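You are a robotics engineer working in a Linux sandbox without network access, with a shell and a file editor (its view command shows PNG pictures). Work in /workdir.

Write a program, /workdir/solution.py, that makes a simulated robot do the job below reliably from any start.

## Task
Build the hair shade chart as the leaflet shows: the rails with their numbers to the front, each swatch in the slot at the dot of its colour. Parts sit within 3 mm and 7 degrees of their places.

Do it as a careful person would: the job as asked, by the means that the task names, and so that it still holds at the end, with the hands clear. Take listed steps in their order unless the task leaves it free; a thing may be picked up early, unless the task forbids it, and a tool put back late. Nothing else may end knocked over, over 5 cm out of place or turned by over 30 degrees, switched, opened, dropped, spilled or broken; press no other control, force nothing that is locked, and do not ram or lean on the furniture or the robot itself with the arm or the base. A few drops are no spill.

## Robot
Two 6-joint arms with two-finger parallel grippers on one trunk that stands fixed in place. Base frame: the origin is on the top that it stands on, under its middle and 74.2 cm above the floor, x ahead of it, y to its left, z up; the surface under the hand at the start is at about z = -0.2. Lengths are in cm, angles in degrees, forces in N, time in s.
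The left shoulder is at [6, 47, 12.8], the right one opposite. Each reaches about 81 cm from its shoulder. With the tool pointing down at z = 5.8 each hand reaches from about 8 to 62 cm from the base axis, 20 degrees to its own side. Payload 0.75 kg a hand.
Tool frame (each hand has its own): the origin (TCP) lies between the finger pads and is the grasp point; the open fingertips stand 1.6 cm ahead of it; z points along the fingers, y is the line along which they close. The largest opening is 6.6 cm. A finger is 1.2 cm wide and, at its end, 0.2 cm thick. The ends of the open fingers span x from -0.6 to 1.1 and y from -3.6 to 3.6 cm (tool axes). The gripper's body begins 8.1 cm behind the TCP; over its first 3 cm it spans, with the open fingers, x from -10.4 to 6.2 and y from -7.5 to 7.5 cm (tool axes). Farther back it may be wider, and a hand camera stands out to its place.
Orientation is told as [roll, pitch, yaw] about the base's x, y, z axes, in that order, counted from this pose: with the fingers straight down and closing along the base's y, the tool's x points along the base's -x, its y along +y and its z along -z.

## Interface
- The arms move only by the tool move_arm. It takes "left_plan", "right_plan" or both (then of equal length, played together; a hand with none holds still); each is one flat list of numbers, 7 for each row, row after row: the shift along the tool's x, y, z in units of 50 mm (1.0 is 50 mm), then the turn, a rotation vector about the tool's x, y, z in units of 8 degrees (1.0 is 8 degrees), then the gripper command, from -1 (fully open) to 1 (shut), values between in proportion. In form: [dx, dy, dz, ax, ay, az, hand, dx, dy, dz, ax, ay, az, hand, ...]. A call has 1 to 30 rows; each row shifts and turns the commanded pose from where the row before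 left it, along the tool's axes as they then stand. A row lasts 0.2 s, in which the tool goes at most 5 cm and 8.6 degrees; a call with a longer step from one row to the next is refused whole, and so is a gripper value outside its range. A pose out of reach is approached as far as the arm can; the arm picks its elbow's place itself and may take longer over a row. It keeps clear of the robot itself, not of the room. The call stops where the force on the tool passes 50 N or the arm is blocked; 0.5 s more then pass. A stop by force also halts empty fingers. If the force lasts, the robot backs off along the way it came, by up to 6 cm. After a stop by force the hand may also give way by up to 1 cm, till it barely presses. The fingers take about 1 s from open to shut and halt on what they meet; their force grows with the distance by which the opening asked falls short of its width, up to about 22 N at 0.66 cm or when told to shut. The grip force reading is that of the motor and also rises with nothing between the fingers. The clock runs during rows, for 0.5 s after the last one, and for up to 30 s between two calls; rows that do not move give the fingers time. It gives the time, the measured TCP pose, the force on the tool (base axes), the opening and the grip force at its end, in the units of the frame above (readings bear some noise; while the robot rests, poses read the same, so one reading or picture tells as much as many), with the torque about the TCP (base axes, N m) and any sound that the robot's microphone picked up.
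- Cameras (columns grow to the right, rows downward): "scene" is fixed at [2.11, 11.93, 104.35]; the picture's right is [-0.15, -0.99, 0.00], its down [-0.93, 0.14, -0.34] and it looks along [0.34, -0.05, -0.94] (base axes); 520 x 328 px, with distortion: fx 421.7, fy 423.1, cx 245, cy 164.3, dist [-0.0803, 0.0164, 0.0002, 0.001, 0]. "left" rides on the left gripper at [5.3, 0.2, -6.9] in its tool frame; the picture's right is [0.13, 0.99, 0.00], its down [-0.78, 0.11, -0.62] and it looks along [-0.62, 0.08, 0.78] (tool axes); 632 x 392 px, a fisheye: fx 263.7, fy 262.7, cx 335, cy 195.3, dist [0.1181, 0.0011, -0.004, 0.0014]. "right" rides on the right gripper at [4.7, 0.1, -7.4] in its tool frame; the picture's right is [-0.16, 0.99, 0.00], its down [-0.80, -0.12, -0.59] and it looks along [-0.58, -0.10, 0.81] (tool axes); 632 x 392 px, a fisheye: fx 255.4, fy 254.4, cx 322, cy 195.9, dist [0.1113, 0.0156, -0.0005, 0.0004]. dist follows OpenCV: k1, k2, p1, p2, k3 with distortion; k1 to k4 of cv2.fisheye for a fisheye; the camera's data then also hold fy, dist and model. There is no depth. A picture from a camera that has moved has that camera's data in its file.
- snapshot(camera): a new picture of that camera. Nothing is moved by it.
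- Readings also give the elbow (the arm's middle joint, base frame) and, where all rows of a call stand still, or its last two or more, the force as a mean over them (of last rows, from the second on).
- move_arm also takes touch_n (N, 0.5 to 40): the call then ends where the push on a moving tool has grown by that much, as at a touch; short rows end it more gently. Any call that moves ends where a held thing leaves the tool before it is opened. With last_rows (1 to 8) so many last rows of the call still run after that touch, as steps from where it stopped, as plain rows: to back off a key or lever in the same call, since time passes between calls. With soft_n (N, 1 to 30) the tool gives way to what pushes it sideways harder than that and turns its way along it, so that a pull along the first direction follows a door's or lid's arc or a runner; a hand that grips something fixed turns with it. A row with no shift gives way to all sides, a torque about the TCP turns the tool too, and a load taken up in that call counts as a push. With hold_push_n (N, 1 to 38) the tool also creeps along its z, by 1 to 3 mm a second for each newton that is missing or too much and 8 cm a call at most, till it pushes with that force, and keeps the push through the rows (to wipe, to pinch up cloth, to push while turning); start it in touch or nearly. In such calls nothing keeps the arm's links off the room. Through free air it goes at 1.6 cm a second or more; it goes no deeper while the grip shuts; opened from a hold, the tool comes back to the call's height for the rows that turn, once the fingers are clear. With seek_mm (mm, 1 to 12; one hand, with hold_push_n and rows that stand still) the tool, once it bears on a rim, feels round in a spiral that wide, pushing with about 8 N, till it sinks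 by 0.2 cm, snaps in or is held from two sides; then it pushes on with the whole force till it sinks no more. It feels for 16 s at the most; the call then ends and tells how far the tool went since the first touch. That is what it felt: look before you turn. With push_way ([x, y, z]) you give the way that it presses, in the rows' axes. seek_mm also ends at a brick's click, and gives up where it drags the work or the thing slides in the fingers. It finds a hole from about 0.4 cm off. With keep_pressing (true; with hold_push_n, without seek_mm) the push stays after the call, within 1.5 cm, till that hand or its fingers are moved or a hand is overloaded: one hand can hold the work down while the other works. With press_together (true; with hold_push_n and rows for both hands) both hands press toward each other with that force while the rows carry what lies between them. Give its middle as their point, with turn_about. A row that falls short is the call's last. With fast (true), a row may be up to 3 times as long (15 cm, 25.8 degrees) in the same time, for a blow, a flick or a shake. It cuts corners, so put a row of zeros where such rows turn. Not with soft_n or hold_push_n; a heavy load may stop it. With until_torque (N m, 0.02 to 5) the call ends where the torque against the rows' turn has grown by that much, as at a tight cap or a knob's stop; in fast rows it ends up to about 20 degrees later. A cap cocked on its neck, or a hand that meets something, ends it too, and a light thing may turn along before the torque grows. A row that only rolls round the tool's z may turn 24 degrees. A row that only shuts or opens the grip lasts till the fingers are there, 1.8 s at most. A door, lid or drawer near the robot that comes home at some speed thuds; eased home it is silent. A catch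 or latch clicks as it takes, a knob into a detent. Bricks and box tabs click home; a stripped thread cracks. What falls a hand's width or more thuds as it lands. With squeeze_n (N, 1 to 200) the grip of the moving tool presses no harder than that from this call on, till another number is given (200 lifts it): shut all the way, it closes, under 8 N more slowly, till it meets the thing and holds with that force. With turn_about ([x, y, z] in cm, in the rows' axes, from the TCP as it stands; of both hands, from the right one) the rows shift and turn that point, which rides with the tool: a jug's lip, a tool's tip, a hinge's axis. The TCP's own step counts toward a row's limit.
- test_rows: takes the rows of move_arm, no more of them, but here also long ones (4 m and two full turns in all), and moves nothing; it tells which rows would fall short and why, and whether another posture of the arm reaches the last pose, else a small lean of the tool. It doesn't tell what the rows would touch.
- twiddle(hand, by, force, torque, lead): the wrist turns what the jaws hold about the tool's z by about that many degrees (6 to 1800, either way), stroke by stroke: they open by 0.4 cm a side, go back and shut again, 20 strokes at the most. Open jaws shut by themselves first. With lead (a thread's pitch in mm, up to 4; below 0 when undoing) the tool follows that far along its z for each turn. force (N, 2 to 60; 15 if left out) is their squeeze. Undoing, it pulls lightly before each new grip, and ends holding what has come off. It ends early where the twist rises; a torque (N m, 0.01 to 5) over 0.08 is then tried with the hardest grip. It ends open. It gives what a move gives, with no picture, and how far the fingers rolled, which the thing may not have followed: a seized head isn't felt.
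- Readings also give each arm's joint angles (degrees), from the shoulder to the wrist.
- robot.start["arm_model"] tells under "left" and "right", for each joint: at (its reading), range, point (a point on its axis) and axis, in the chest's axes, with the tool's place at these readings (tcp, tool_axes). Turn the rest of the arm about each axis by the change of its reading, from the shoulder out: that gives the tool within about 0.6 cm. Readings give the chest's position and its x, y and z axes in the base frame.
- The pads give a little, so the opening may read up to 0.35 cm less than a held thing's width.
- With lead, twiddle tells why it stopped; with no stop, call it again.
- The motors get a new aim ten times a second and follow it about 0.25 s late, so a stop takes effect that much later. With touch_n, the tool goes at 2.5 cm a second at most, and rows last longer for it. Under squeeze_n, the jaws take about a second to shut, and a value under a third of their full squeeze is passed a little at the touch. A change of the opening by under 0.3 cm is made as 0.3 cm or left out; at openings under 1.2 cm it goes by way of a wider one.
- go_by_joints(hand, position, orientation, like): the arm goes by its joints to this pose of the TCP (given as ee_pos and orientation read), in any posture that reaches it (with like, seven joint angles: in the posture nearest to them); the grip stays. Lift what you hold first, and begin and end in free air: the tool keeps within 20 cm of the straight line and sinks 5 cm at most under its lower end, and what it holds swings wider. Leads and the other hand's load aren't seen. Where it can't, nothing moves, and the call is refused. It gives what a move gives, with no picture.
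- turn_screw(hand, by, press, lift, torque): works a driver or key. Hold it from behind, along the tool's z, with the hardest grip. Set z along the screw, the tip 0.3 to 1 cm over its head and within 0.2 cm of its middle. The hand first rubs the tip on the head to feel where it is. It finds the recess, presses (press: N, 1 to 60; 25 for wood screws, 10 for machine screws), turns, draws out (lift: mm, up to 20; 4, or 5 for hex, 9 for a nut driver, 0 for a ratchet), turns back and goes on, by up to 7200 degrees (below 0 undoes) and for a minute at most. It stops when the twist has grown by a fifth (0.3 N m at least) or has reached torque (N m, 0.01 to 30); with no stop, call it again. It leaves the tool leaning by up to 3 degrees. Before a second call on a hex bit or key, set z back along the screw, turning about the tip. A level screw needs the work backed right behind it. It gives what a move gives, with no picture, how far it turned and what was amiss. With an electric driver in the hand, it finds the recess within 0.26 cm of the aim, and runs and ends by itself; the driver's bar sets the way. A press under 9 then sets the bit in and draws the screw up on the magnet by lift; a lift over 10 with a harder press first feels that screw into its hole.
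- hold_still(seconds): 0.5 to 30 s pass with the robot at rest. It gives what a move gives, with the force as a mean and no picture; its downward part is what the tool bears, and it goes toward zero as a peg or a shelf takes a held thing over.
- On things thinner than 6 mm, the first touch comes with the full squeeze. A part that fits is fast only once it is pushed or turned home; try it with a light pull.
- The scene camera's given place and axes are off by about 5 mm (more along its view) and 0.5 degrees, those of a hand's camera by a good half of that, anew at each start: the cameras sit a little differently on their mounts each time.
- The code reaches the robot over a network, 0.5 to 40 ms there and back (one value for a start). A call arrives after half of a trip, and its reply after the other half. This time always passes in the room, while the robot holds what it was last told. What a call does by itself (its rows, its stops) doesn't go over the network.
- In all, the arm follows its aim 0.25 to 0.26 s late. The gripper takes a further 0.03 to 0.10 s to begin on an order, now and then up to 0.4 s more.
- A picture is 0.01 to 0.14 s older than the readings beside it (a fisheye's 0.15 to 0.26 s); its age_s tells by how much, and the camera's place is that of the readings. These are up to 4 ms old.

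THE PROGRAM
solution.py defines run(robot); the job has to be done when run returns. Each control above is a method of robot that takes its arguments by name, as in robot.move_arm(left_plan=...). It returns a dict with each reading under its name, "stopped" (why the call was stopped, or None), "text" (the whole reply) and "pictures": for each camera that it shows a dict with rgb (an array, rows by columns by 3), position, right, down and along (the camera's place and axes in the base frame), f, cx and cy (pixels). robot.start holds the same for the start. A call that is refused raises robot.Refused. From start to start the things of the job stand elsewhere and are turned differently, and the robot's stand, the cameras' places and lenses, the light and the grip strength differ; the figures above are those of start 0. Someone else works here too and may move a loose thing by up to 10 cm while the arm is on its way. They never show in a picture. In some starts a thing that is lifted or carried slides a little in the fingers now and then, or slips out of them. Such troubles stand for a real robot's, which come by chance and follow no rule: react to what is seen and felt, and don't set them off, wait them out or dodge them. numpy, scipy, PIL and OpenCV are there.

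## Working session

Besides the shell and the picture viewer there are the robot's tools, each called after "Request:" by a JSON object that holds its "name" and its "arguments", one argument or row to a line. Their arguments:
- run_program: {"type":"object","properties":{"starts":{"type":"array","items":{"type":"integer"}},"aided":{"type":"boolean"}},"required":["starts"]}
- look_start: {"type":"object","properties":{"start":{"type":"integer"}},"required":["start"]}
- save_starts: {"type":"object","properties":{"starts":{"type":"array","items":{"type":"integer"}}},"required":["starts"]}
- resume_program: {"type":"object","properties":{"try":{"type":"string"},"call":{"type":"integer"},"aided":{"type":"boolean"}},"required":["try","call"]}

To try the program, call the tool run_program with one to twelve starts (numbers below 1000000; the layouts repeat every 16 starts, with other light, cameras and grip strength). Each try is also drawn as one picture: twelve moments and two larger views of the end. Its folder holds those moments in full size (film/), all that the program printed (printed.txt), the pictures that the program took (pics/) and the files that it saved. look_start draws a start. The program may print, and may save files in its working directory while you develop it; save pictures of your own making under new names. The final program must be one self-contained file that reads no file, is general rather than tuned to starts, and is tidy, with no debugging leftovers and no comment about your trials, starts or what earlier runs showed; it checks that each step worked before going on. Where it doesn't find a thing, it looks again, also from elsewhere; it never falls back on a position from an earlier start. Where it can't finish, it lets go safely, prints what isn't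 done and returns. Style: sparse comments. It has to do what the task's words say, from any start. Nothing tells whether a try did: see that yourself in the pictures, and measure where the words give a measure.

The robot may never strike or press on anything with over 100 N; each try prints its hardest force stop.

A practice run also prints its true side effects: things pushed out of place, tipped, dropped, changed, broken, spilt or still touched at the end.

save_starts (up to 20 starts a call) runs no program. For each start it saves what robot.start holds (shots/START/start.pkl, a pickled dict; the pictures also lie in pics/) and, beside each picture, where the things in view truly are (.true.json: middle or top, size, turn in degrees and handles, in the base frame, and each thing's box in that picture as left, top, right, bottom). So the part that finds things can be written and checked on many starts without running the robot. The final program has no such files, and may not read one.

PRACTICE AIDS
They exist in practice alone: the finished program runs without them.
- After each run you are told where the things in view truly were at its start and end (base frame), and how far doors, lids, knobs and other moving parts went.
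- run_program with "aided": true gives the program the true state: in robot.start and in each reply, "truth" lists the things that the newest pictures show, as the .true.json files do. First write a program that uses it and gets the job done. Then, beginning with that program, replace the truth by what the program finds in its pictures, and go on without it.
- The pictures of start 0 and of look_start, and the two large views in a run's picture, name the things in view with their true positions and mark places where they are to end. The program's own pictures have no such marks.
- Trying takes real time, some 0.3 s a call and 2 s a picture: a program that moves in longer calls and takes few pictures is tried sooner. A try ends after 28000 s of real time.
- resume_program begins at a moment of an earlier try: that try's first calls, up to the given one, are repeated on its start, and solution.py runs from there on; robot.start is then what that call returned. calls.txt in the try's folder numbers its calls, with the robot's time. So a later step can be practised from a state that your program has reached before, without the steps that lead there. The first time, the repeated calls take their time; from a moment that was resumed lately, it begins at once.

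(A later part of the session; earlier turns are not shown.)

```bash
cd /workdir && ls -R src dev && ls runs tmp && cat src/10_geometry.py src/20_shapes.py
```

```text
dev:
ba.py
base.py
calib.py
cam.py
e1.py
e2.py
kin.py
lib.py

src:
10_geometry.py
20_shapes.py
30_vision.py
40_world.py
runs:
002_start1
003_start0
004_start0
004_start14
004_start4

tmp:
G.json
a1.py
a2.py
a3.py
a4.py
a5.py
a6.py
a7.py
loc_004_start0.pkl
loc_004_start14.pkl
loc_004_start4.pkl
m_left0.png
m_left1.png
m_right0.png
m_right1.png
m_scene0.png
m_scene1.png
mont.py
show.py
tr.py
v.png
v.py
"""Builds the hair shade chart: the header sign, the three rails, then the swatches from the back row to the front.

The arms' readings are too coarse for the fits, so the hand cameras match edge models of all the parts, and one
Kalman filter keeps the parts' poses together with the errors of the arms. Lengths are in cm.
"""
import time

import cv2
import numpy as np
from scipy.ndimage import gaussian_filter1d, maximum_filter
from scipy.optimize import linear_sum_assignment
from scipy.spatial import ConvexHull
from scipy.spatial.transform import Rotation

DEG = np.pi / 180
EX, EY, EZ = np.eye(3)


# ---------------------------------------------------------------- poses

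def pose(R=None, p=(0, 0, 0)):
    T = np.eye(4)
    T[:3, 3] = p
    if R is not None:
        T[:3, :3] = R
    return T


def shift(p):
    return pose(None, p)


def turn(axis, degrees):
    return pose(Rotation.from_rotvec(np.asarray(axis) * degrees * DEG).as_matrix())


def inv(T):
    return pose(T[:3, :3].T, -T[:3, :3].T @ T[:3, 3])


def apply(T, P):
    return np.asarray(P, float) @ T[:3, :3].T + T[:3, 3]


def from_twist(x):
    return pose(Rotation.from_rotvec(x[3:]).as_matrix(), x[:3])


def to_twist(T):
    return np.r_[T[:3, 3], Rotation.from_matrix(T[:3, :3]).as_rotvec()]


def adjoint(T):
    R, A = T[:3, :3], np.zeros((6, 6))
    A[:3, :3] = A[3:, 3:] = R
    A[:3, 3:] = np.cross(T[:3, 3], R.T).T
    return A


def unit(v):
    return v / (np.linalg.norm(v, axis=-1, keepdims=True) + 1e-12)


def yaw_of(T):
    return np.arctan2(-T[0, 1], T[1, 1]) / DEG


def tilt_of(T):
    return np.arccos(np.clip(T[2, 2], -1, 1)) / DEG


# ---------------------------------------------------------------- the kit at its nominal size
# Chart frame: origin on the mat under the stand's middle dot, x to the back, y to the left.

G = dict(step_x=5.0, step_z0=1.2, step_dz=2.0, stand_hw=12.92, stand_front=-7.45, block_x=7.55, stand_back=9.55,
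         block_z=6.8, groove_x=8.58, groove_hw=0.32, groove_hl=10.07, stand_dot=0.78, peg_y=11.55, peg_h=1.27, peg_r=0.33,
         rail_hw=1.9, rail_hl=12.65, rail_h=1.8, slot_x=0.38, slot_dy=4.44, slot_hw=0.61, slot_hl=0.92, hole_r=0.41,
         hole_y=11.55, dot_x=-1.18, dot_r=0.55,
         rack_x=0.3, rack_dx=8.5, rack_y0=-40.2, rack_y1=-16.7, rack_hw=1.25, rack_h=1.0,
         mat_x0=-14.4, mat_x1=15.1, mat_y0=-42.5, mat_y1=42.9,
         hold_x0=11.0, hold_x1=13.4, hold_y0=17.9, hold_y1=40.2, hold_h=1.8,
         sign_hw=0.25, sign_hl=10.0, sign_h=10.8, band_z=7.6,
         foot_hw=0.55, foot_hl=0.85, foot_h=3.0, top_z=7.05, top_hl=0.85, tuft_ratio=0.52, top_ratio=0.52,
         t0=0.85, t1=1.08, t2=1.24, t3=1.26, t4=1.05,
         fx0=1.12, fx1=0.3, fz=1.55, fnx=2.6, fny=0.4, foy=2.35, fox=2.35, ffx=-1.0, ffy=0.25, fty=0.15, fiy=0.0)


class Shape:
    """Edge samples and convex solids of a thing. An edge's side is 1 if the face is the brighter, -1 if the darker."""

    def __init__(self):
        self.rows, self.solids, self.tags = [], [], []

    def edge(self, P, tangent, inward, face, side, slack, tag, beyond=(0, 0, 0)):
        n = len(P)
        columns = [P, tangent, inward, face, beyond]
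        self.rows.append(np.hstack([np.broadcast_to(c, (n, 3)) for c in columns]
                                   + [np.tile([side, slack, len(self.tags)], (n, 1))]))
        self.tags.append(tag)

    def line(self, a, b, inward, face, side, slack, tag, beyond=(0, 0, 0), n=None):
        a, b = np.array(a, float), np.array(b, float)
        n = n or COUNT(tag, len(self.tags), int(np.ceil(3 + np.linalg.norm(b - a) / 0.7)))
        t = (np.arange(n) + 1) / (n + 1)
        self.edge(a + t[:, None] * (b - a), (b - a) / n, inward, face, side, slack, tag, beyond)

    def oval(self, centre, rx, ry, side, slack, tag, n=12):
        a = (np.arange(n) + 0.5) * 2 * np.pi / n
        out = np.c_[rx * np.cos(a), ry * np.sin(a), 0 * a]
        tangent = np.c_[-rx * np.sin(a), ry * np.cos(a), 0 * a] * 2 * np.pi / n
        self.edge(centre + out, tangent, -unit(out), EZ, side, slack, tag)

    def opening(self, centre, hx, hy, slack, tag):
        for out, along in ((hx * EX, hy * EY), (-hx * EX, hy * EY), (hy * EY, hx * EX), (-hy * EY, hx * EX)):
            self.line(centre + out - along, centre + out + along, -unit(out), EZ, -1, slack, tag)

    def solid(self, corners):
        planes = ConvexHull(corners).equations
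        self.solids.append(planes[np.unique(planes.round(4), axis=0, return_index=True)[1]])

    def box(self, lo, hi, slack, tag, top=0, walls=0, creases=False, solid=True):
        """A box with its outline; with creases, the whole rim of its top counts too."""
        lo, hi = np.array(lo, float), np.array(hi, float)
        mid, half = (lo + hi) / 2, (hi - lo) / 2
        if solid:
            self.solid(mid + half * CUBE)
        faces = [s * e for e in (EX, EY, EZ) for s in (1, -1)]
        for face in faces:
            for other in faces:
                side = top if face[2] > 0 else walls
                if face @ other == 0 and side is not None:
                    at, along = mid + half * (face + other), half * np.cross(face, other)
                    self.line(at - along, at + along, -other, face, side, slack, tag,
                              (0, 0, 0) if creases and face[2] > 0 else other)

    def samples(self, eye):
        if len(self.rows) > 1:
            self.rows = [np.vstack(self.rows)]
        return self.rows[0]


_counts = {}
def COUNT(tag, i, n):
    return _counts.setdefault((tag, i), n)


CUBE = np.array([[x, y, z] for x in (-1, 1) for y in (-1, 1) for z in (-1, 1)], float)


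class SwatchShape(Shape):
    def __init__(self):
        super().__init__()
        g = G
        self.box((-g['foot_hw'], -g['foot_hl'], 0), (g['foot_hw'], g['foot_hl'], g['foot_h']), 0.015, 'foot')
        self.oval(g['top_z'] * EZ, g['top_hl'] * g['top_ratio'], g['top_hl'], 1, 0.03, 'crown')
        heights, radii = [3.0, 4.0, 5.1, 6.1, 7.0], [g['t0'], g['t1'], g['t2'], g['t3'], g['t4']]
        self.z = np.linspace(3.3, 6.8, 9)
        self.r = np.interp(self.z, heights, radii)
        self.squash = np.array([g['tuft_ratio'], 1, 1])
        a = np.arange(8) * np.pi / 4
        self.solid(np.array([[r * np.cos(b), r * np.sin(b), z] for z, r in ((3, 0.8), (5.5, 1.22), (6.95, 0.95))
                             for b in a]) * self.squash)
        self.tags += ['tuft', 'tuft']

    def samples(self, eye):
        """Adds the tuft's outline as seen from the eye."""
        e, slope = eye / self.squash, np.gradient(self.r, self.z)
        cosine = (self.r + slope * (e[2] - self.z)) / max(np.hypot(e[0], e[1]), 1e-6)
        ok = np.abs(cosine) < 0.95
        rows = [super().samples(eye)]
        for k, sign in enumerate((1, -1)):
            a = np.arctan2(e[1], e[0]) + sign * np.arccos(cosine[ok])
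            P = np.c_[self.r[ok] * np.cos(a), self.r[ok] * np.sin(a), self.z[ok]] * self.squash
            inward = -unit(np.c_[np.cos(a), np.sin(a), -slope[ok]] / self.squash)
            face = unit(eye - P)
            rows.append(np.hstack([P, 0.35 * np.cross(face, inward), inward, face, 0 * P,
                                   np.tile([0, 0.04, len(self.tags) - 1 - k], (len(P), 1))]))
        return np.vstack(rows)


def stand_shape():
    s, g = Shape(), G
    hw = g['stand_hw']
    xs = [g['stand_front'], g['block_x'] - 2 * g['step_x'], g['block_x'] - g['step_x'], g['block_x'], g['stand_back']]
    zs = [g['step_z0'] + i * g['step_dz'] for i in range(3)] + [g['block_z']]
    for i, z in enumerate(zs):
        s.solid(np.array([xs[i] + xs[i + 1], 0, z]) / 2 + CUBE * [(xs[i + 1] - xs[i]) / 2, hw, z / 2])
        for y in (hw, -hw):
            out = np.sign(y) * EY
            s.line((xs[i], y, z), (xs[i + 1], y, z), -out, EZ, -1, 0.04, 'stand', out)
            s.line((xs[i], y, z), (xs[i], y, zs[i - 1] if i else 0), -out, -EX, -1, 0.04, 'stand', out)
            s.line((xs[i], y, 0), (xs[i + 1], y, 0), EZ, out, -1, 0.06, 'stand', -EZ)
        if i < 3:
            x = (i - 1) * g['step_x']
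            s.oval(np.array([x, 0, z]), g['stand_dot'], g['stand_dot'], 1, 0.01, 'mark', 16)
            for y in (g['peg_y'], -g['peg_y']):
                s.oval(np.array([x, y, z + g['peg_h']]), g['peg_r'], g['peg_r'], 1, 0.03, 'peg', 8)
    s.line((xs[0], -hw, 0), (xs[0], hw, 0), EZ, -EX, -1, 0.06, 'stand', -EZ)
    s.line((xs[0], -hw, zs[0]), (xs[0], hw, zs[0]), EX, EZ, -1, 0.04, 'stand', -EX)
    s.line((xs[4], -hw, zs[3]), (xs[4], hw, zs[3]), -EX, EZ, -1, 0.04, 'stand', EX)
    s.opening(np.array([g['groove_x'], 0, zs[3]]), g['groove_hw'], g['groove_hl'], 0.02, 'groove')
    return s


def tray_shape():
    s, g = Shape(), G
    for i in (-1, 0, 1):
        x = g['rack_x'] + i * g['rack_dx']
        s.box((x - g['rack_hw'], g['rack_y0'], 0), (x + g['rack_hw'], g['rack_y1'], g['rack_h']), 0.05, 'rack', -1, -1)
    s.box((g['hold_x0'], g['hold_y0'], 0), (g['hold_x1'], g['hold_y1'], g['hold_h']), 0.06, 'holder', -1, -1)
    s.box((g['mat_x0'], g['mat_y0'], -0.3), (g['mat_x1'], g['mat_y1'], 0), 0.15, 'mat', 0, None, True, False)
    return s


def rail_shape():
    s, g = Shape(), G
    h = g['rail_h']
    s.box((-g['rail_hw'], -g['rail_hl'], 0), (g['rail_hw'], g['rail_hl'], h), 0.02, 'rail', 1, None, True)
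    for j in range(5):
        y = (2 - j) * g['slot_dy']
        s.opening(np.array([g['slot_x'], y, h]), g['slot_hw'], g['slot_hl'], 0.01, 'slot')
        s.oval(np.array([g['dot_x'], y, h]), g['dot_r'], g['dot_r'], 0, 0.01, 'dot')
    for y in (g['hole_y'], -g['hole_y']):
        s.oval(np.array([0, y, h]), g['hole_r'], g['hole_r'], -1, 0.01, 'hole')
    return s


def sign_shape():
    s, g = Shape(), G
    w, l, h = g['sign_hw'], g['sign_hl'], g['sign_h']
    s.box((-w, -l, 0), (w, l, h), 0.02, 'sign', 1, 0, True)
    s.line((-w, -l, g['band_z']), (-w, l, g['band_z']), EZ, -EX, -1, 0.02, 'band')
    return s


def finger_shape(gap, scale):
    """Both fingers in the tool frame, with the outline of their ends."""
    s, g = Shape(), G
    for sign in (1, -1):
        def at(*points):
            return (np.array(points) + [0, gap / 2, 0]) * [1, sign, 1] * scale
        near, far, outer = at((g['fx0'], g['fiy'], g['fz']), (g['fx1'], g['fiy'], g['fz']), (g['fx0'], g['fty'], g['fz']))
        far_root, outer_root = at((g['ffx'], g['ffy'], -2.0), (g['fox'], g['foy'], -3.8))
        s.line(near, far, sign * EY, EX - EZ, -1, 0.02, 'tip', n=3)
        s.line(far, far_root, sign * EY, EX - EZ, -1, 0.03, 'inner', n=8)
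        s.line(outer, (outer + outer_root) / 2, -EX, EX - EZ, -1, 0.02, 'outer', n=8)
        s.solid(at((1.3, -0.12, 1.65), (0.1, -0.12, 1.65), (1.3, 0.3, 1.65), (0.1, 0.3, 1.65), (2.85, 0.2, -4.2),
                   (2.7, 2.6, -3.8), (-1.3, 0.05, -2.1), (-2.0, 0.3, -8), (-2.0, 2.7, -8), (2.0, 2.7, -8)))
        s.solid(at(*[(x, y, z) for y in (0.25, 2.9) for x, z in ((2.6, -3.8), (3.3, -4.6), (3.5, -5.6), (2.8, -8), (0, -8))]))
    return s
```

```bash
cd /workdir && cat src/30_vision.py src/40_world.py dev/lib.py dev/base.py
```

```text
# ---------------------------------------------------------------- pictures

BINS = 16


class View:
    """One picture of a hand camera."""

    def __init__(self, picture):
        self.rgb = np.asarray(picture['rgb'], np.float32)
        self.focal = np.array([picture['f'], picture.get('fy', picture['f'])])
        self.centre = np.array([picture['cx'], picture['cy']])
        self.dist = np.asarray(picture['dist'], float)
        axes = np.array([picture['right'], picture['down'], picture['along']]).T
        self.read = pose(Rotation.from_matrix(axes).as_matrix(), picture['position'])
        self.size = np.array(self.rgb.shape[1::-1])
        self.tone = np.sqrt(self.rgb + 8) * 22
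        self._chamfer = None

    def project(self, P):
        r = np.hypot(P[..., 0], P[..., 1]) + 1e-9
        t = np.arctan2(r, P[..., 2])
        t2, k = t * t, self.dist
        bent = t * (1 + t2 * (k[0] + t2 * (k[1] + t2 * (k[2] + t2 * k[3]))))
        return P[..., :2] * (bent / r)[..., None] * self.focal + self.centre

    def contains(self, uv, margin=4):
        inside = ((uv > margin) & (uv < self.size - 1 - margin)).all(-1)
        return inside & (np.linalg.norm(uv - self.centre, axis=-1) < 0.49 * self.size[0] - margin)

    def pick(self, image, uv):
        flat = uv.reshape(len(uv), -1, 2).astype(np.float32)
        out = cv2.remap(image, flat[..., 0], flat[..., 1], cv2.INTER_LINEAR, borderMode=cv2.BORDER_REPLICATE)
        return out.reshape(*uv.shape[:-1], 3)

    def chamfer(self, uv, normal, side):
        """Distance in pixels to the nearest edge of the picture that runs the same way."""
        if self._chamfer is None:
            smooth = cv2.GaussianBlur(self.tone, (0, 0), 0.9)
            gx, gy = cv2.Sobel(smooth, cv2.CV_32F, 1, 0), cv2.Sobel(smooth, cv2.CV_32F, 0, 1)
            best = (gx * gx + gy * gy).argmax(2)[..., None]
            gx, gy = (np.take_along_axis(g, best, 2)[..., 0] for g in (gx, gy))
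            edges = cv2.Canny(gx.astype(np.int16), gy.astype(np.int16), 22, 40, L2gradient=True) > 0
            angle = np.arctan2(gy, gx)
            maps = np.array([cv2.distanceTransform(
                (~(edges & (np.cos(angle - k * 2 * np.pi / BINS) > 0.92))).astype(np.uint8), cv2.DIST_L2, 3)
                for k in range(BINS)])
            self._chamfer = np.minimum(np.concatenate([maps, np.minimum(maps, np.roll(maps, BINS // 2, 0))]), 99)
        angle = np.arctan2(normal[..., 1], normal[..., 0]) + np.pi * (side < 0)
        k = np.rint(angle * BINS / (2 * np.pi)).astype(int) % BINS + BINS * (side == 0)
        at = np.clip(np.rint(uv).astype(int), 0, self.size - 1)
        return self._chamfer[k, at[..., 1], at[..., 0]]

    def edge_offsets(self, uv, normal, side, reach):
        """How far along each normal the edge lies (pixels), and how distinct it is (0 to 1)."""
        steps = np.arange(-np.ceil(reach) - 3, np.ceil(reach) + 3.1, 0.5)
        along = normal[:, ::-1] * [1, -1]
        grid = (uv[:, None, None] + steps[:, None, None] * normal[:, None, None]
                + np.array([-1.3, 0, 1.3])[:, None] * along[:, None, None])
        slope = 2 * gaussian_filter1d(self.pick(self.rgb, grid).mean(2), 1.4, axis=1, order=1)
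        strength = np.sqrt((slope ** 2).mean(2))
        strength *= side[:, None] * slope.mean(2) > -0.3 * strength
        a, b, c = strength[:, :-2], strength[:, 1:-1], strength[:, 2:]
        steps = steps[1:-1]
        merit = np.sqrt(b) * np.exp(-0.7 * (steps / reach) ** 2) * ((b >= a) & (b > c) & (np.abs(steps) <= reach))
        k = merit.argmax(1)
        a, b, c, merit = (v[np.arange(len(k)), k] for v in (a, b, c, merit))
        offset = steps[k] + 0.25 * np.clip((a - c) / np.minimum(a - 2 * b + c, -1e-6), -1, 1)
        return offset, np.clip((b - 2) / 6, 0, 1) * (merit > 0)


def hidden(points, eye, planes):
    """Which points a convex solid hides from the eye."""
    start = points @ planes[:, :3].T + planes[:, 3] + 0.02
    end = planes[:, :3] @ eye + planes[:, 3] + 0.02
    with np.errstate(divide='ignore', invalid='ignore'):
        t = start / (start - end)
    enter = np.where(start > 0, np.where(end > 0, 2, t), 0).max(1)
    leave = np.where((start <= 0) & (end > 0), t, 1).min(1)
    return enter < leave


class Edges:
    """The edge samples of a thing that a camera should see."""

    def __init__(self, thing, rows):
        self.thing = thing
        self.P, self.tangent, self.inward = rows[:, 0:3], rows[:, 3:6], rows[:, 6:9]
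        self.side, self.slack, self.group = rows[:, 15], rows[:, 16], rows[:, 17].astype(int)

    def project(self, view, camera, placed):
        T = inv(camera) @ placed
        P = apply(T, self.P)
        self.uv = view.project(P)
        D = np.stack([(view.project(P + 1e-4 * e) - self.uv) * 1e4 for e in np.eye(3)], 2)
        tangent = np.einsum('nij,nj->ni', D, self.tangent @ T[:3, :3].T)
        inward = np.einsum('nij,nj->ni', D, self.inward @ T[:3, :3].T)
        normal = unit(tangent[:, ::-1] * [1, -1])
        self.normal = normal * np.sign((normal * inward).sum(1))[:, None]
        self.share = np.minimum(np.linalg.norm(tangent, axis=1) / 4, 1)
        self.zoom = view.focal[0] / np.linalg.norm(P, axis=1)
        D = D @ camera[:3, :3].T
        self.flow = np.concatenate([D, np.cross(apply(placed, self.P)[:, None], D)], 2)


# ---------------------------------------------------------------- what is known of the arms and the things

class Chain:
    """An arm's kinematics in the base frame."""

    def __init__(self, start, name):
        model, used = start['arm_model'][name], [0, 1, 3, 4, 5, 6]
        chest = pose(Rotation.from_matrix(np.array(start['chest axes']).T).as_matrix(), start['chest position'])
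        self.home = np.array(model['at'])[used] * DEG
        self.range = np.array(model['range'])[used] * DEG
        self.points = apply(chest, np.array(model['point'])[used])
        self.axes = unit(np.array(model['axis'])[used]) @ chest[:3, :3].T
        self.tool = chest @ pose(Rotation.from_matrix(np.array(model['tool_axes']).T).as_matrix(), model['tcp'])

    def forward(self, q):
        """The tool's pose and its Jacobian."""
        T, points, axes = np.eye(4), [], []
        for p, a, R in zip(self.points, self.axes, Rotation.from_rotvec(self.axes * (q - self.home)[:, None]).as_matrix()):
            points.append(apply(T, p))
            axes.append(T[:3, :3] @ a)
            T = T @ pose(R, p - R @ p)
        T = T @ self.tool
        return T, np.hstack([np.cross(axes, T[:3, 3] - points), axes]).T

    def inverse(self, target, q):
        for _ in range(40):
            T, J = self.forward(q)
            error = np.r_[(target - T)[:3, 3] / 30, Rotation.from_matrix(target[:3, :3] @ T[:3, :3].T).as_rotvec()]
            if np.abs(error).max() < 1e-6:
                break
            J[:3] /= 30
            step = np.linalg.solve(J.T @ J + 1e-5 * np.eye(6), J.T @ error)
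            q = q + step * min(1, 0.4 / np.abs(step).max())
        return q


class Filter:
    """Mean and covariance of everything that is estimated."""

    def __init__(self):
        self.x, self.P = np.zeros(0), np.zeros((0, 0))

    def add(self, sigma):
        n, m = len(self.x), len(sigma)
        self.x, self.P = np.pad(self.x, (0, m)), np.pad(self.P, (0, m))
        block = np.arange(n, n + m)
        self.loosen(block, sigma)
        return block

    def loosen(self, block, sigma):
        self.P[block, block] += np.square(sigma)

    def reset(self, block, sigma):
        self.x[block] = self.P[block] = self.P[:, block] = 0
        self.loosen(block, sigma)

    def jacobian(self, function, blocks):
        """How the pose that a function gives moves, as a twist in the chart frame, with the state."""
        A, back = np.zeros((6, len(self.x))), inv(function(self.x))
        for i in blocks:
            x = self.x.copy()
            x[i] += 1e-6
            D = function(x) @ back
            A[:, i] = np.r_[D[:3, 3], D[2, 1], D[0, 2], D[1, 0]] * 1e6
        return A


def spread(xy, z, tilt, yaw):
    return np.array([xy, xy, z, tilt * DEG, tilt * DEG, yaw * DEG])


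import glob, pickle, json, sys
for _f in sorted(glob.glob('/workdir/src/*.py')):
    exec(compile(open(_f).read(), _f, 'exec'))
np.set_printoptions(precision=2,suppress=True,linewidth=200,floatmode='fixed',sign=' ')
def draw(view, edges, sc=1.5, text=''):
    im=cv2.resize(np.clip(view.rgb,0,255).astype(np.uint8)[::-1,::-1,::-1],None,fx=sc,fy=sc,interpolation=cv2.INTER_CUBIC)
    for e in edges:
        ok=getattr(e,'ok',np.ones(len(e.uv)))
        for u,n,o in zip((view.size-1-e.uv+.5)*sc-.5,e.normal,ok):
            t=n[::-1]*[1,-1]*1.5
            cv2.line(im,tuple(np.rint((u-t)*16).astype(int)),tuple(np.rint((u+t)*16).astype(int)),(0,255,0) if o>.3 else (0,0,255),1,cv2.LINE_AA,4)
    cv2.putText(im,text,(5,20),0,.6,(0,255,255),2)
    return im
def sheet(ims,nc=2,name='/workdir/tmp/v.png'):
    ims=list(ims)
    while len(ims)%nc: ims.append(ims[0]*0)
    cv2.imwrite(name,np.vstack([np.hstack(ims[i:i+nc]) for i in range(0,len(ims),nc)]))
import pickle, time
import numpy as np, cv2
from scipy.spatial.transform import Rotation as Rot
R0=np.diag([-1.,1.,-1.])
def ori(r=0,p=0,y=0): return Rot.from_euler('xyz',[r,p,y],degrees=True).as_matrix()@R0
def rpy(R): return Rot.from_matrix(R@R0).as_euler('xyz',degrees=True)
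LOG=[]; MOVES=[]; LAST={}
class Arm:
    def __init__(s,robot,name):
        s.robot=robot; s.name=name; s.g=-1.; s.take(robot.start); s.cp=s.p.copy(); s.cR=s.R.copy()
    def take(s,r):
        s.last=r; n=s.name; LAST.update({k:v for k,v in r.items() if k not in('pictures','truth')})
        s.p=np.array(r[n+'_ee_pos']); s.R=ori(*r[n+'_orientation']); s.f=np.array(r[n+'_wrist_force']); s.gap=r[n+'_finger_gap']
    def rows(s,p,R,g,step=3.,rstep=6.,hold=0):
        rv=Rot.from_matrix(s.cR.T@R).as_rotvec(); d=p-s.cp
        n=int(max(1,np.ceil(np.linalg.norm(d)/step),np.ceil(np.degrees(np.linalg.norm(rv))/rstep)))
        out=[];Rc=s.cR
        for i in range(n):
            out.append([*(Rc.T@d/n/5),*(np.degrees(rv)/n/8),g]); Rc=Rc@Rot.from_rotvec(rv/n).as_matrix()
        return out+[[0]*6+[g]]*hold
    def go(s,p=None,R=None,g=None,step=3.,rstep=7.,hold=0,tag='',quiet=False,**kw):
        p=s.cp if p is None else np.array(p,float); R=s.cR if R is None else R; g=s.g if g is None else g
        w=p-20*R[:,2]-np.array([6,47 if s.name=='left' else -47,12.8])
        if np.linalg.norm(w)>58.5: print('SKIP out of reach',p,np.linalg.norm(w)); return
        rows=s.rows(p,R,g,step,rstep,hold)
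        t=time.time()
        for i in range(0,len(rows),30):
            r=s.robot.move_arm(**{s.name+'_plan':[float(v) for q in rows[i:i+30] for v in q]},**kw)
            if r['stopped']: break
        s.cp=p.copy(); s.cR=R; s.g=g; s.take(r)
        MOVES.append(dict(arm=s.name,cp=s.cp,cR=s.cR,g=g,tag=tag,r=dict(LAST)))
        if not quiet: print(tag,s.name,'t',r['time_s'],'cmd',np.round(p,2),np.round(rpy(R),1),'err',np.round(s.p-p,2),np.round(np.degrees(Rot.from_matrix(s.R@R.T).as_rotvec()),1),'F',s.f,'gap',s.gap,r[s.name+'_grasp_force'],r['stopped'],'%.1fs'%(time.time()-t))
        if r['stopped']: s.cp=s.p.copy(); s.cR=s.R.copy()
        elif np.linalg.norm(s.p-p)>2: print(r['text']); save(); raise SystemExit
        return r
def snap(robot,cam,tag=''):
    time.sleep(.35)
    r=robot.snapshot(camera=cam)
    d=dict(r); d['pictures']={k:dict(v) for k,v in r['pictures'].items()}; d['tag']=tag; d['read']=dict(LAST); d['move']=len(MOVES)-1
    LOG.append(d)
    return r
def save(): pickle.dump(LOG,open('log.pkl','wb')); pickle.dump(MOVES,open('moves.pkl','wb'))
def truth(r,name):
    T=r['truth']
    return [t for t in T if name in t['name']]
```

```bash
cd /workdir && cat dev/calib.py dev/e2.py; cat tmp/G.json
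```

```text
exec(open('/workdir/dev/lib.py').read())
class Obj:
    def __init__(s,name,kind,T,sig): s.name=name; s.kind=kind; s.T=T; s.sig=sig
def shapes(): return dict(stand=stand_shape(),tray=tray_shape(),rail=rail_shape(),sign=sign_shape(),sw=SwatchShape())
def visible(view,C,items,block):
    out=[]; eye=C[:3,3]
    for o,sh,T in items:
        e=apply(inv(T),eye); r=sh.samples(e); d=unit(e-r[:,:3])
        ok=((d*r[:,9:12]).sum(1)>.1*(~r[:,12:15].any(1)))&((d*r[:,12:15]).sum(1)<=0)&view.contains(view.project(apply(inv(C)@T,r[:,:3])))
        W=apply(T,r[:,:3])
        for o2,sh2,T2 in items+block:
            if not ok.any(): break
            I=inv(T2)
            for pl in sh2.solids: ok[ok]=~hidden(apply(I,W[ok]),apply(I,eye),pl)
        if ok.sum()>2: E=Edges(o,r[ok]); E.T=T; E.mask=ok; E.eye=e; E.sh=sh; out.append(E)
    return out
rng=np.random.default_rng(0)
def cat(Es,k): return np.concatenate([getattr(e,k) for e in Es])
def search(view,Es,L):
    uv,n,sd,fl,w=(cat(Es,k) for k in('uv','normal','side','flow','share'))
    k=rng.permutation(len(uv))[:350]; uv,n,sd,w=uv[k],n[k],sd[k],w[k]; F=fl[k]@L
    U,S,Vt=np.linalg.svd(F.reshape(-1,6)/np.sqrt(len(k)),full_matrices=False); F=F@Vt.T
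    best=np.zeros((1,6)); px=S[0]
    while True:
        sig=np.minimum(1,px/S); z=np.vstack([best,best[rng.integers(len(best),size=1500)]+rng.normal(size=(1500,6))*sig])
        d=view.chamfer(uv+(z@F.reshape(-1,6).T).reshape(len(z),-1,2),n,sd); tol=max(2,px*.4)
        sc=(1/(1+(d/tol)**2))@w/w.sum()-.003*(z**2).sum(1); best=z[np.argsort(-sc)[:12]]
        if px<1.5: return L@Vt.T@best[0]
        px*=.6
def measure(view,E,reach,tol):
    d,q=view.edge_offsets(E.uv,E.normal,E.side,reach); E.d=d
    E.ok=q*np.clip(1-(d/tol)**2,0,1)**2; w=E.ok*E.share
    E.w=w/(.4**2+np.bincount(E.group,w)[E.group]*((E.slack*E.zoom)**2+.1**2))
    E.J=np.einsum('ni,nij->nj',E.normal,E.flow)
def localize(view,C,items,fing,Xc,sig):
    L=adjoint(C)*sig; C0=C
    for it,reach in enumerate((0,4,3,2.5,2,2)):
        if it<3: Es=visible(view,C,items,[(None,fing,C@inv(Xc))])
        for E in Es: E.project(view,C,E.T)
        if it==0:
            x=search(view,Es,L); C=C@from_twist(-adjoint(inv(C))@x); continue
        for E in Es: measure(view,E,reach,reach*1.2)
        J=-cat(Es,'J')@adjoint(C); w=cat(Es,'w'); H=J.T@(J*w[:,None])+np.diag(1/sig**2)
        C=C@from_twist(np.linalg.solve(H,J.T@(w*cat(Es,'d'))-to_twist(inv(C0)@C)/sig**2))
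    for E in Es: E.project(view,C,E.T); measure(view,E,2,2.4)
    return C,Es,np.linalg.inv(H)
def scaled(T,k): return pose(T[:3,:3],T[:3,3]*k)
def readpose(r,n): return pose(Rotation.from_euler('xyz',r[n+'_orientation'],degrees=True).as_matrix()@np.diag([-1.,1,-1]),r[n+'_ee_pos'])
def setup(run):
    L=pickle.load(open(f'/workdir/runs/{run}/log.pkl','rb')); tr=L[0]['truth']
    c=[t for t in tr if 'cool' in t['name']][0]; k=25.3/c['size'][0]
    sw=np.array(sorted([t['centre'][:2] for t in tr if 'swatch' in t['name']],key=lambda p:np.array(p)@turn(EZ,c['yaw']+90)[:2,0])[:5]).mean(0)
    d=np.array(c['centre'][:2])-sw; a=np.degrees(np.arctan2(-d[0],d[1])-np.arctan2(1.55,57.5))
    B=inv(shift(np.array([*c['centre'][:2],c['foot_top_z'][0]])*k)@turn(EZ,a)@shift([9.8,-29.05,0]))
    objs=[Obj('stand','stand',np.eye(4),None),Obj('tray','tray',np.eye(4),None)]
    for t in tr:
        kind='rail' if 'rail' in t['name'] else 'sign' if 'sign' in t['name'] else 'sw'
        objs.append(Obj(t['name'],kind,B@shift(np.array([*t['centre'][:2],c['foot_top_z'][0]])*k)@turn(EZ,t['yaw']+(-90 if kind=='sign' else 90)),1))
    return L,k,B,objs
if __name__=='__main__':
    out={}
    for run in sys.argv[1:]:
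        L,k,B,objs=setup(run); SH=shapes(); res=[]; D={}
        for i,l in enumerate(L):
            (n,p),=l['pictures'].items(); v=View(p); H=readpose(l['read'],n); Xc=scaled(inv(H)@v.read,k)
            if run=='004_start0' and i>10: break
            R=B@scaled(v.read,k); C0=R.copy(); sig=spread(1.,1.,3,3)
            if n in D: C0=pose(D[n][0]@R[:3,:3],R[:3,3]+D[n][1]); sig=spread(.6,.6,1.5,1.5)
            C,Es,cov=localize(v,C0,[(o,SH[o.kind],o.T) for o in objs],finger_shape(l['read'][n+'_finger_gap'],k),Xc,sig)
            q=cat(Es,'ok').mean()
            if q>.4: D[n]=(C[:3,:3]@R[:3,:3].T,(C-R)[:3,3])
            res.append(dict(C=C,q=q,cov=cov,n=n,Xc=Xc))
            if l['tag']!='fine': print(i,n[0],'%.2f'%q,end=' | ')
        pickle.dump((res,k,B,[(o.name,o.kind,o.T,o.sig) for o in objs]),open(f'/workdir/tmp/loc_{run}.pkl','wb')); print()
def run(robot):
    L=Arm(robot,'left'); R=Arm(robot,'right')
    c=truth(robot.start,'cool')[0]; s=c['size'][0]/25.2; a=c['yaw']+90
    Rz=Rot.from_euler('z',a,degrees=True).as_matrix()
    O=np.array([*c['centre'][:2],c['foot_top_z'][0]])+Rz@np.array([10,-29.5,0])*s
    W=lambda x,y,z: O+Rz@np.array([x*s,y*s,z])
    R.go([25,-40,28],ori())
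    def look(A,x,y,z,yaw,p=0,r=0):
        if A.go(W(x,y,z),ori(r,p,yaw+a)): snap(robot,A.name,f'{x},{y},{z},{yaw}')
    for v in [(0,0,22,0),(-4,0,14,0),(4,0,14,0),(8,5,12,0),(2,10,14,-45),(0,3,20,-90),(0,0,13,-90),(6,6,13,-90),(-5,6,10,-90),(0,14,22,0),(0,0,18,45),(0,0,18,90),(-2,24,20,90),(-6,28,12,90),(-6,29,7,90),(-6,29,20,45),(-2,29,22,0),(-6,29,14,0),(-8,29,7,0),(-18,29,7,0,-25),(-6,29,14,-45),(-6,29,7,-90),(-2,29,20,-90),(11,29,20,-90),(11,29,15,-90),(0,14,22,-90)]:
        look(L,*v)
    L.go(W(0,3,13),ori(0,0,a-90)); snap(robot,'left','fine')
    for ax in range(3):
        for d in [.2]*4+[-.2]*8+[.2]*4:
            L.go(L.cp+d*np.eye(3)[ax],tag='fine'); snap(robot,'left','fine')
    L.go(W(0,3,25)); L.go([25,45,28],ori())
    for v in [(0,-26,24,0),(4,-26,18,0),(0,-14,24,0),(0,0,22,0),(2,0,14,0),(0,0,16,45),(0,0,16,90),(4,6,13,90),(0,-8,13,90),(0,-8,20,90),(0,-28,20,90),(-5,-28,14,90),(-5,-38,11,90),(3,-28,12,90),(0,-28,20,0),(0,-28,14,-90),(0,-8,16,-90),(0,0,16,-90),(0,-20,20,0),(-12,-26,14,0,-30),(-11,-26,5,0,-45),(-11,-26,14,0,-45)]:
        look(R,*v)
    R.go([22,-15,20],ori())
    for g in (-.5,-.2,0,.2,.4,.6,.8,1):
        R.go(g=g); snap(robot,'right',f'g{g}')
    save()
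{"step_x": 5.0110561912232665, "step_z0": 1.3440257259634196, "step_dz": 2.0204055693394634, "stand_hw": 12.894784591895695, "stand_front": -7.454522842359906, "block_x": 7.544866774107546, "stand_back": 9.661826920618674, "block_z": 6.9321962671446355, "groove_x": 8.629779076531289, "groove_hw": 0.2974131027824278, "groove_hl": 10.0731297997519, "stand_dot": 0.7904193146148949, "peg_y": 11.527100337852037, "peg_h": 1.208097263433514, "peg_r": 0.34779469275575164, "rail_hw": 1.8798883175882175, "rail_hl": 12.65, "rail_h": 1.7043343642088449, "slot_x": 0.4080131439223074, "slot_dy": 4.414104388494246, "slot_hw": 0.6276567211706767, "slot_hl": 0.9304869242346132, "hole_r": 0.4054903441338214, "hole_y": 11.532343547027368, "dot_x": -1.0928193969060382, "dot_r": 0.5662002797342565, "rack_x": 0.31180076917555405, "rack_dx": 8.514682624119056, "rack_y0": -40.46965229894615, "rack_y1": -16.887076115297457, "rack_hw": 1.3954185280608025, "rack_h": 0.9621544580731745, "mat_x0": -14.094906885490582, "mat_x1": 15.655258458875442, "mat_y0": -42.90567308980419, "mat_y1": 42.886269969832014, "hold_x0": 10.850395498996765, "hold_x1": 13.819982358800194, "hold_y0": 18.07866326974573, "hold_y1": 40.056109053895916, "hold_h": 2.229451729287283, "sign_hw": 0.24846718730757703, "sign_hl": 9.994065087095244, "sign_h": 10.698419534342163, "band_z": 7.471488478066774, "foot_hw": 0.5936504569852069, "foot_hl": 0.8804525762048767, "foot_h": 3.0078254431741147, "top_z": 7.037290159875958, "top_hl": 0.6625021430108813, "tuft_ratio": 0.5185632961790949, "top_ratio": 0.5088107277318447, "t0": 0.7697776403458011, "t1": 1.0585107297607874, "t2": 1.2465718570242377, "t3": 1.2782948871874025, "t4": 1.0497997984138505, "fx0": 1.12, "fx1": 0.3, "fz": 1.55, "fnx": 2.6, "fny": 0.4, "foy": 2.35, "fox": 2.35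, "ffx": -1.0, "ffy": 0.25, "fty": 0.15, "fiy": 0.0}
```

View /workdir/start0/pics/000_scene.png

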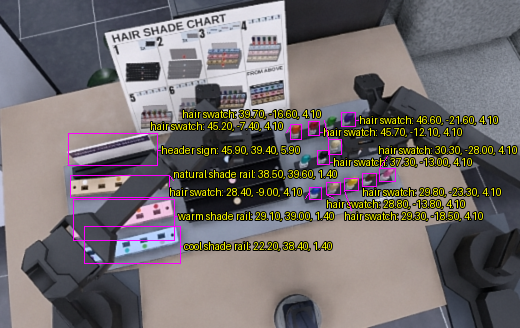

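```bash
cd /workdir && cat tmp/v.py; python3 tmp/v.py runs/004_start4 1.0 3 0 1 5 12 16 22 69 70 72; ls runs/004_start4 runs/004_start4/film | head -40; cat dev/ba.py
```

```text
import pickle,sys,cv2,numpy as np
L=pickle.load(open(sys.argv[1]+'/log.pkl','rb'))
sc=float(sys.argv[2]); nc=int(sys.argv[3]); ids=[int(a) for a in sys.argv[4:]]
ims=[]
for i in ids:
    for k,p in L[i]['pictures'].items():
        im=p['rgb'][:,:,::-1]
        if k!='scene': im=im[::-1,::-1]
        im=cv2.resize(im,(int(632*sc),int(392*sc)),interpolation=cv2.INTER_CUBIC)
        cv2.putText(im,f"{i} {L[i].get('tag','')}",(5,20),0,.6,(0,255,255),2); ims.append(im)
while len(ims)%nc: ims.append(ims[0]*0)
cv2.imwrite('tmp/v.png',np.vstack([np.hstack(ims[i:i+nc]) for i in range(0,len(ims),nc)]))
runs/004_start4:
calls.txt
film
film.png
log.pkl
moves.pkl
pics
printed.txt
solution.py

runs/004_start4/film:
00_0s.png
01_12s.png
02_29s.png
03_40s.png
04_51s.png
05_67s.png
06_78s.png
07_94s.png
08_106s.png
09_120s.png
10_141s.png
11_155s.png
__name__='x'; exec(open('/workdir/dev/calib.py').read())
runs=sys.argv[1:]
free=[k for k in G if k not in('rail_hl',) and not (k[0]=='f' and not k.startswith('foot'))]
data=[]; N=len(free)
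for run in runs:
    L=setup(run)[0]; res,k,B,ob=pickle.load(open(f'tmp/loc_{run}.pkl','rb'))
    objs=[Obj(*o) for o in ob]
    for o in objs:
        if o.sig: o.i=N; N+=3; o.T0=o.T.copy()
    bias={'left':N,'right':N+1}; N+=2
    for l,r in zip(L,res):
        r['v']=View(l['pictures'][r['n']]); r['fing']=finger_shape(l['read'][r['n']+'_finger_gap'],k); r['b']=bias[r['n']]; r['use']=l['tag']!='fine' and l['tag'][0]!='g'; r['v'].tone=None; r['v'].rgb=r['v'].rgb.astype(np.uint8)
    data.append((run,res,k,B,objs))
bv=np.zeros(N)
for it,reach in enumerate((5,4,3,2.5,2,2,2)):
    SH=shapes(); DS={}
    for p in free: G[p]+=1e-3; DS[p]=shapes(); G[p]-=1e-3
    dep={kind:[p for p in free if not np.array_equal(SH[kind].samples(np.array([9,8,9.]))[:,:3],DS[p][kind].samples(np.array([9,8,9.]))[:,:3])] for kind in SH}
    H=np.diag(np.full(N,1/.5**2)); g=np.zeros(N); stat={}
    for run,res,k,B,objs in data:
        for r in res:
            if not r['use']: continue
            v=r['v']; v.rgb=v.rgb.astype(np.float32); C=r['C']; Es=visible(v,C,[(o,SH[o.kind],o.T) for o in objs],[(None,r['fing'],C@inv(r['Xc']))]); Js=[]
            for E in Es:
                E.project(v,C,E.T); measure(v,E,reach,reach*1.2); o=E.thing; J=np.zeros((len(E.P),N))
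                if o.sig: J[:,o.i:o.i+3]=(E.J@adjoint(o.T))[:,[0,1,5]]
                for p in dep[o.kind]:
                    s2=DS[p][o.kind].samples(E.eye)
                    if len(s2)==len(E.mask): J[:,free.index(p)]=((s2[E.mask,:3]-E.P)@o.T[:3,:3].T*E.J[:,:3]).sum(1)*1e3
                J[:,r['b']]=E.side; E.d=E.d-E.side*bv[r['b']]; Js.append(J)
                for gi in np.unique(E.group):
                    m=E.group==gi; stat.setdefault(E.sh.tags[gi],[]).append((E.ok[m].sum(),m.sum(),(E.d*E.ok)[m].sum()/(E.ok[m].sum()+1e-9),E.zoom[m].mean()))
            v.rgb=v.rgb.astype(np.uint8)
            J=np.vstack(Js); Jc=-cat(Es,'J')@adjoint(C); w=cat(Es,'w'); d=cat(Es,'d')
            Hc=np.linalg.inv(Jc.T@(Jc*w[:,None])); Hx=Jc.T@(J*w[:,None]); gc=Jc.T@(w*d)
            H+=J.T@(J*w[:,None])-Hx.T@Hc@Hx; g+=J.T@(w*d)-Hx.T@Hc@gc; r['lin']=(Hc,Hx,gc)
    x=np.linalg.solve(H,g); bv+=x
    for i,p in enumerate(free): G[p]+=x[i]
    for run,res,k,B,objs in data:
        for o in objs:
            if o.sig: a=x[o.i:o.i+3]; o.T=o.T@from_twist(np.array([a[0],a[1],0,0,0,a[2]]))
        for r in res:
            if r['use']: Hc,Hx,gc=r['lin']; r['C']=r['C']@from_twist(Hc@(gc-Hx@x))
sd=np.sqrt(np.diag(np.linalg.inv(H)))
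print(', '.join('%s=%.3f'%(p,G[p])+('(%.2f)'%sd[i] if sd[i]>.01 else '') for i,p in enumerate(free)))
print([(r['n'],round(bv[r['b']],2)) for d in data for r in (d[1][0],d[1][-1])])
for t,a in stat.items():
    a=np.array(a); print(t,'ok %.2f'%(a[:,0].sum()/a[:,1].sum()),'rms px %.2f'%np.sqrt(np.average(a[:,2]**2,weights=a[:,0])),'cm %.3f'%np.sqrt(np.average((a[:,2]/a[:,3])**2,weights=a[:,0])))
json.dump(G,open('tmp/G.json','w'))
for run,res,k,B,objs in data:
    for r in res:
        v=r.pop('v'); f=r.pop('fing')
        if not r['use']:
            v.rgb=v.rgb.astype(np.float32); v.tone=np.sqrt(v.rgb+8)*22
            r['C'],_,r['cov']=localize(v,r['C'],[(o,SH[o.kind],o.T) for o in objs],f,r['Xc'],spread(.3,.3,1,1))
    pickle.dump((res,k,B,[(o.name,o.kind,o.T,o.sig) for o in objs]),open(f'/workdir/tmp/loc_{run}.pkl','wb'))
    print(run,np.array([to_twist(inv(o.T0)@o.T)[:2]@o.T0[:2,:2].T for o in objs if o.sig]).T)
```

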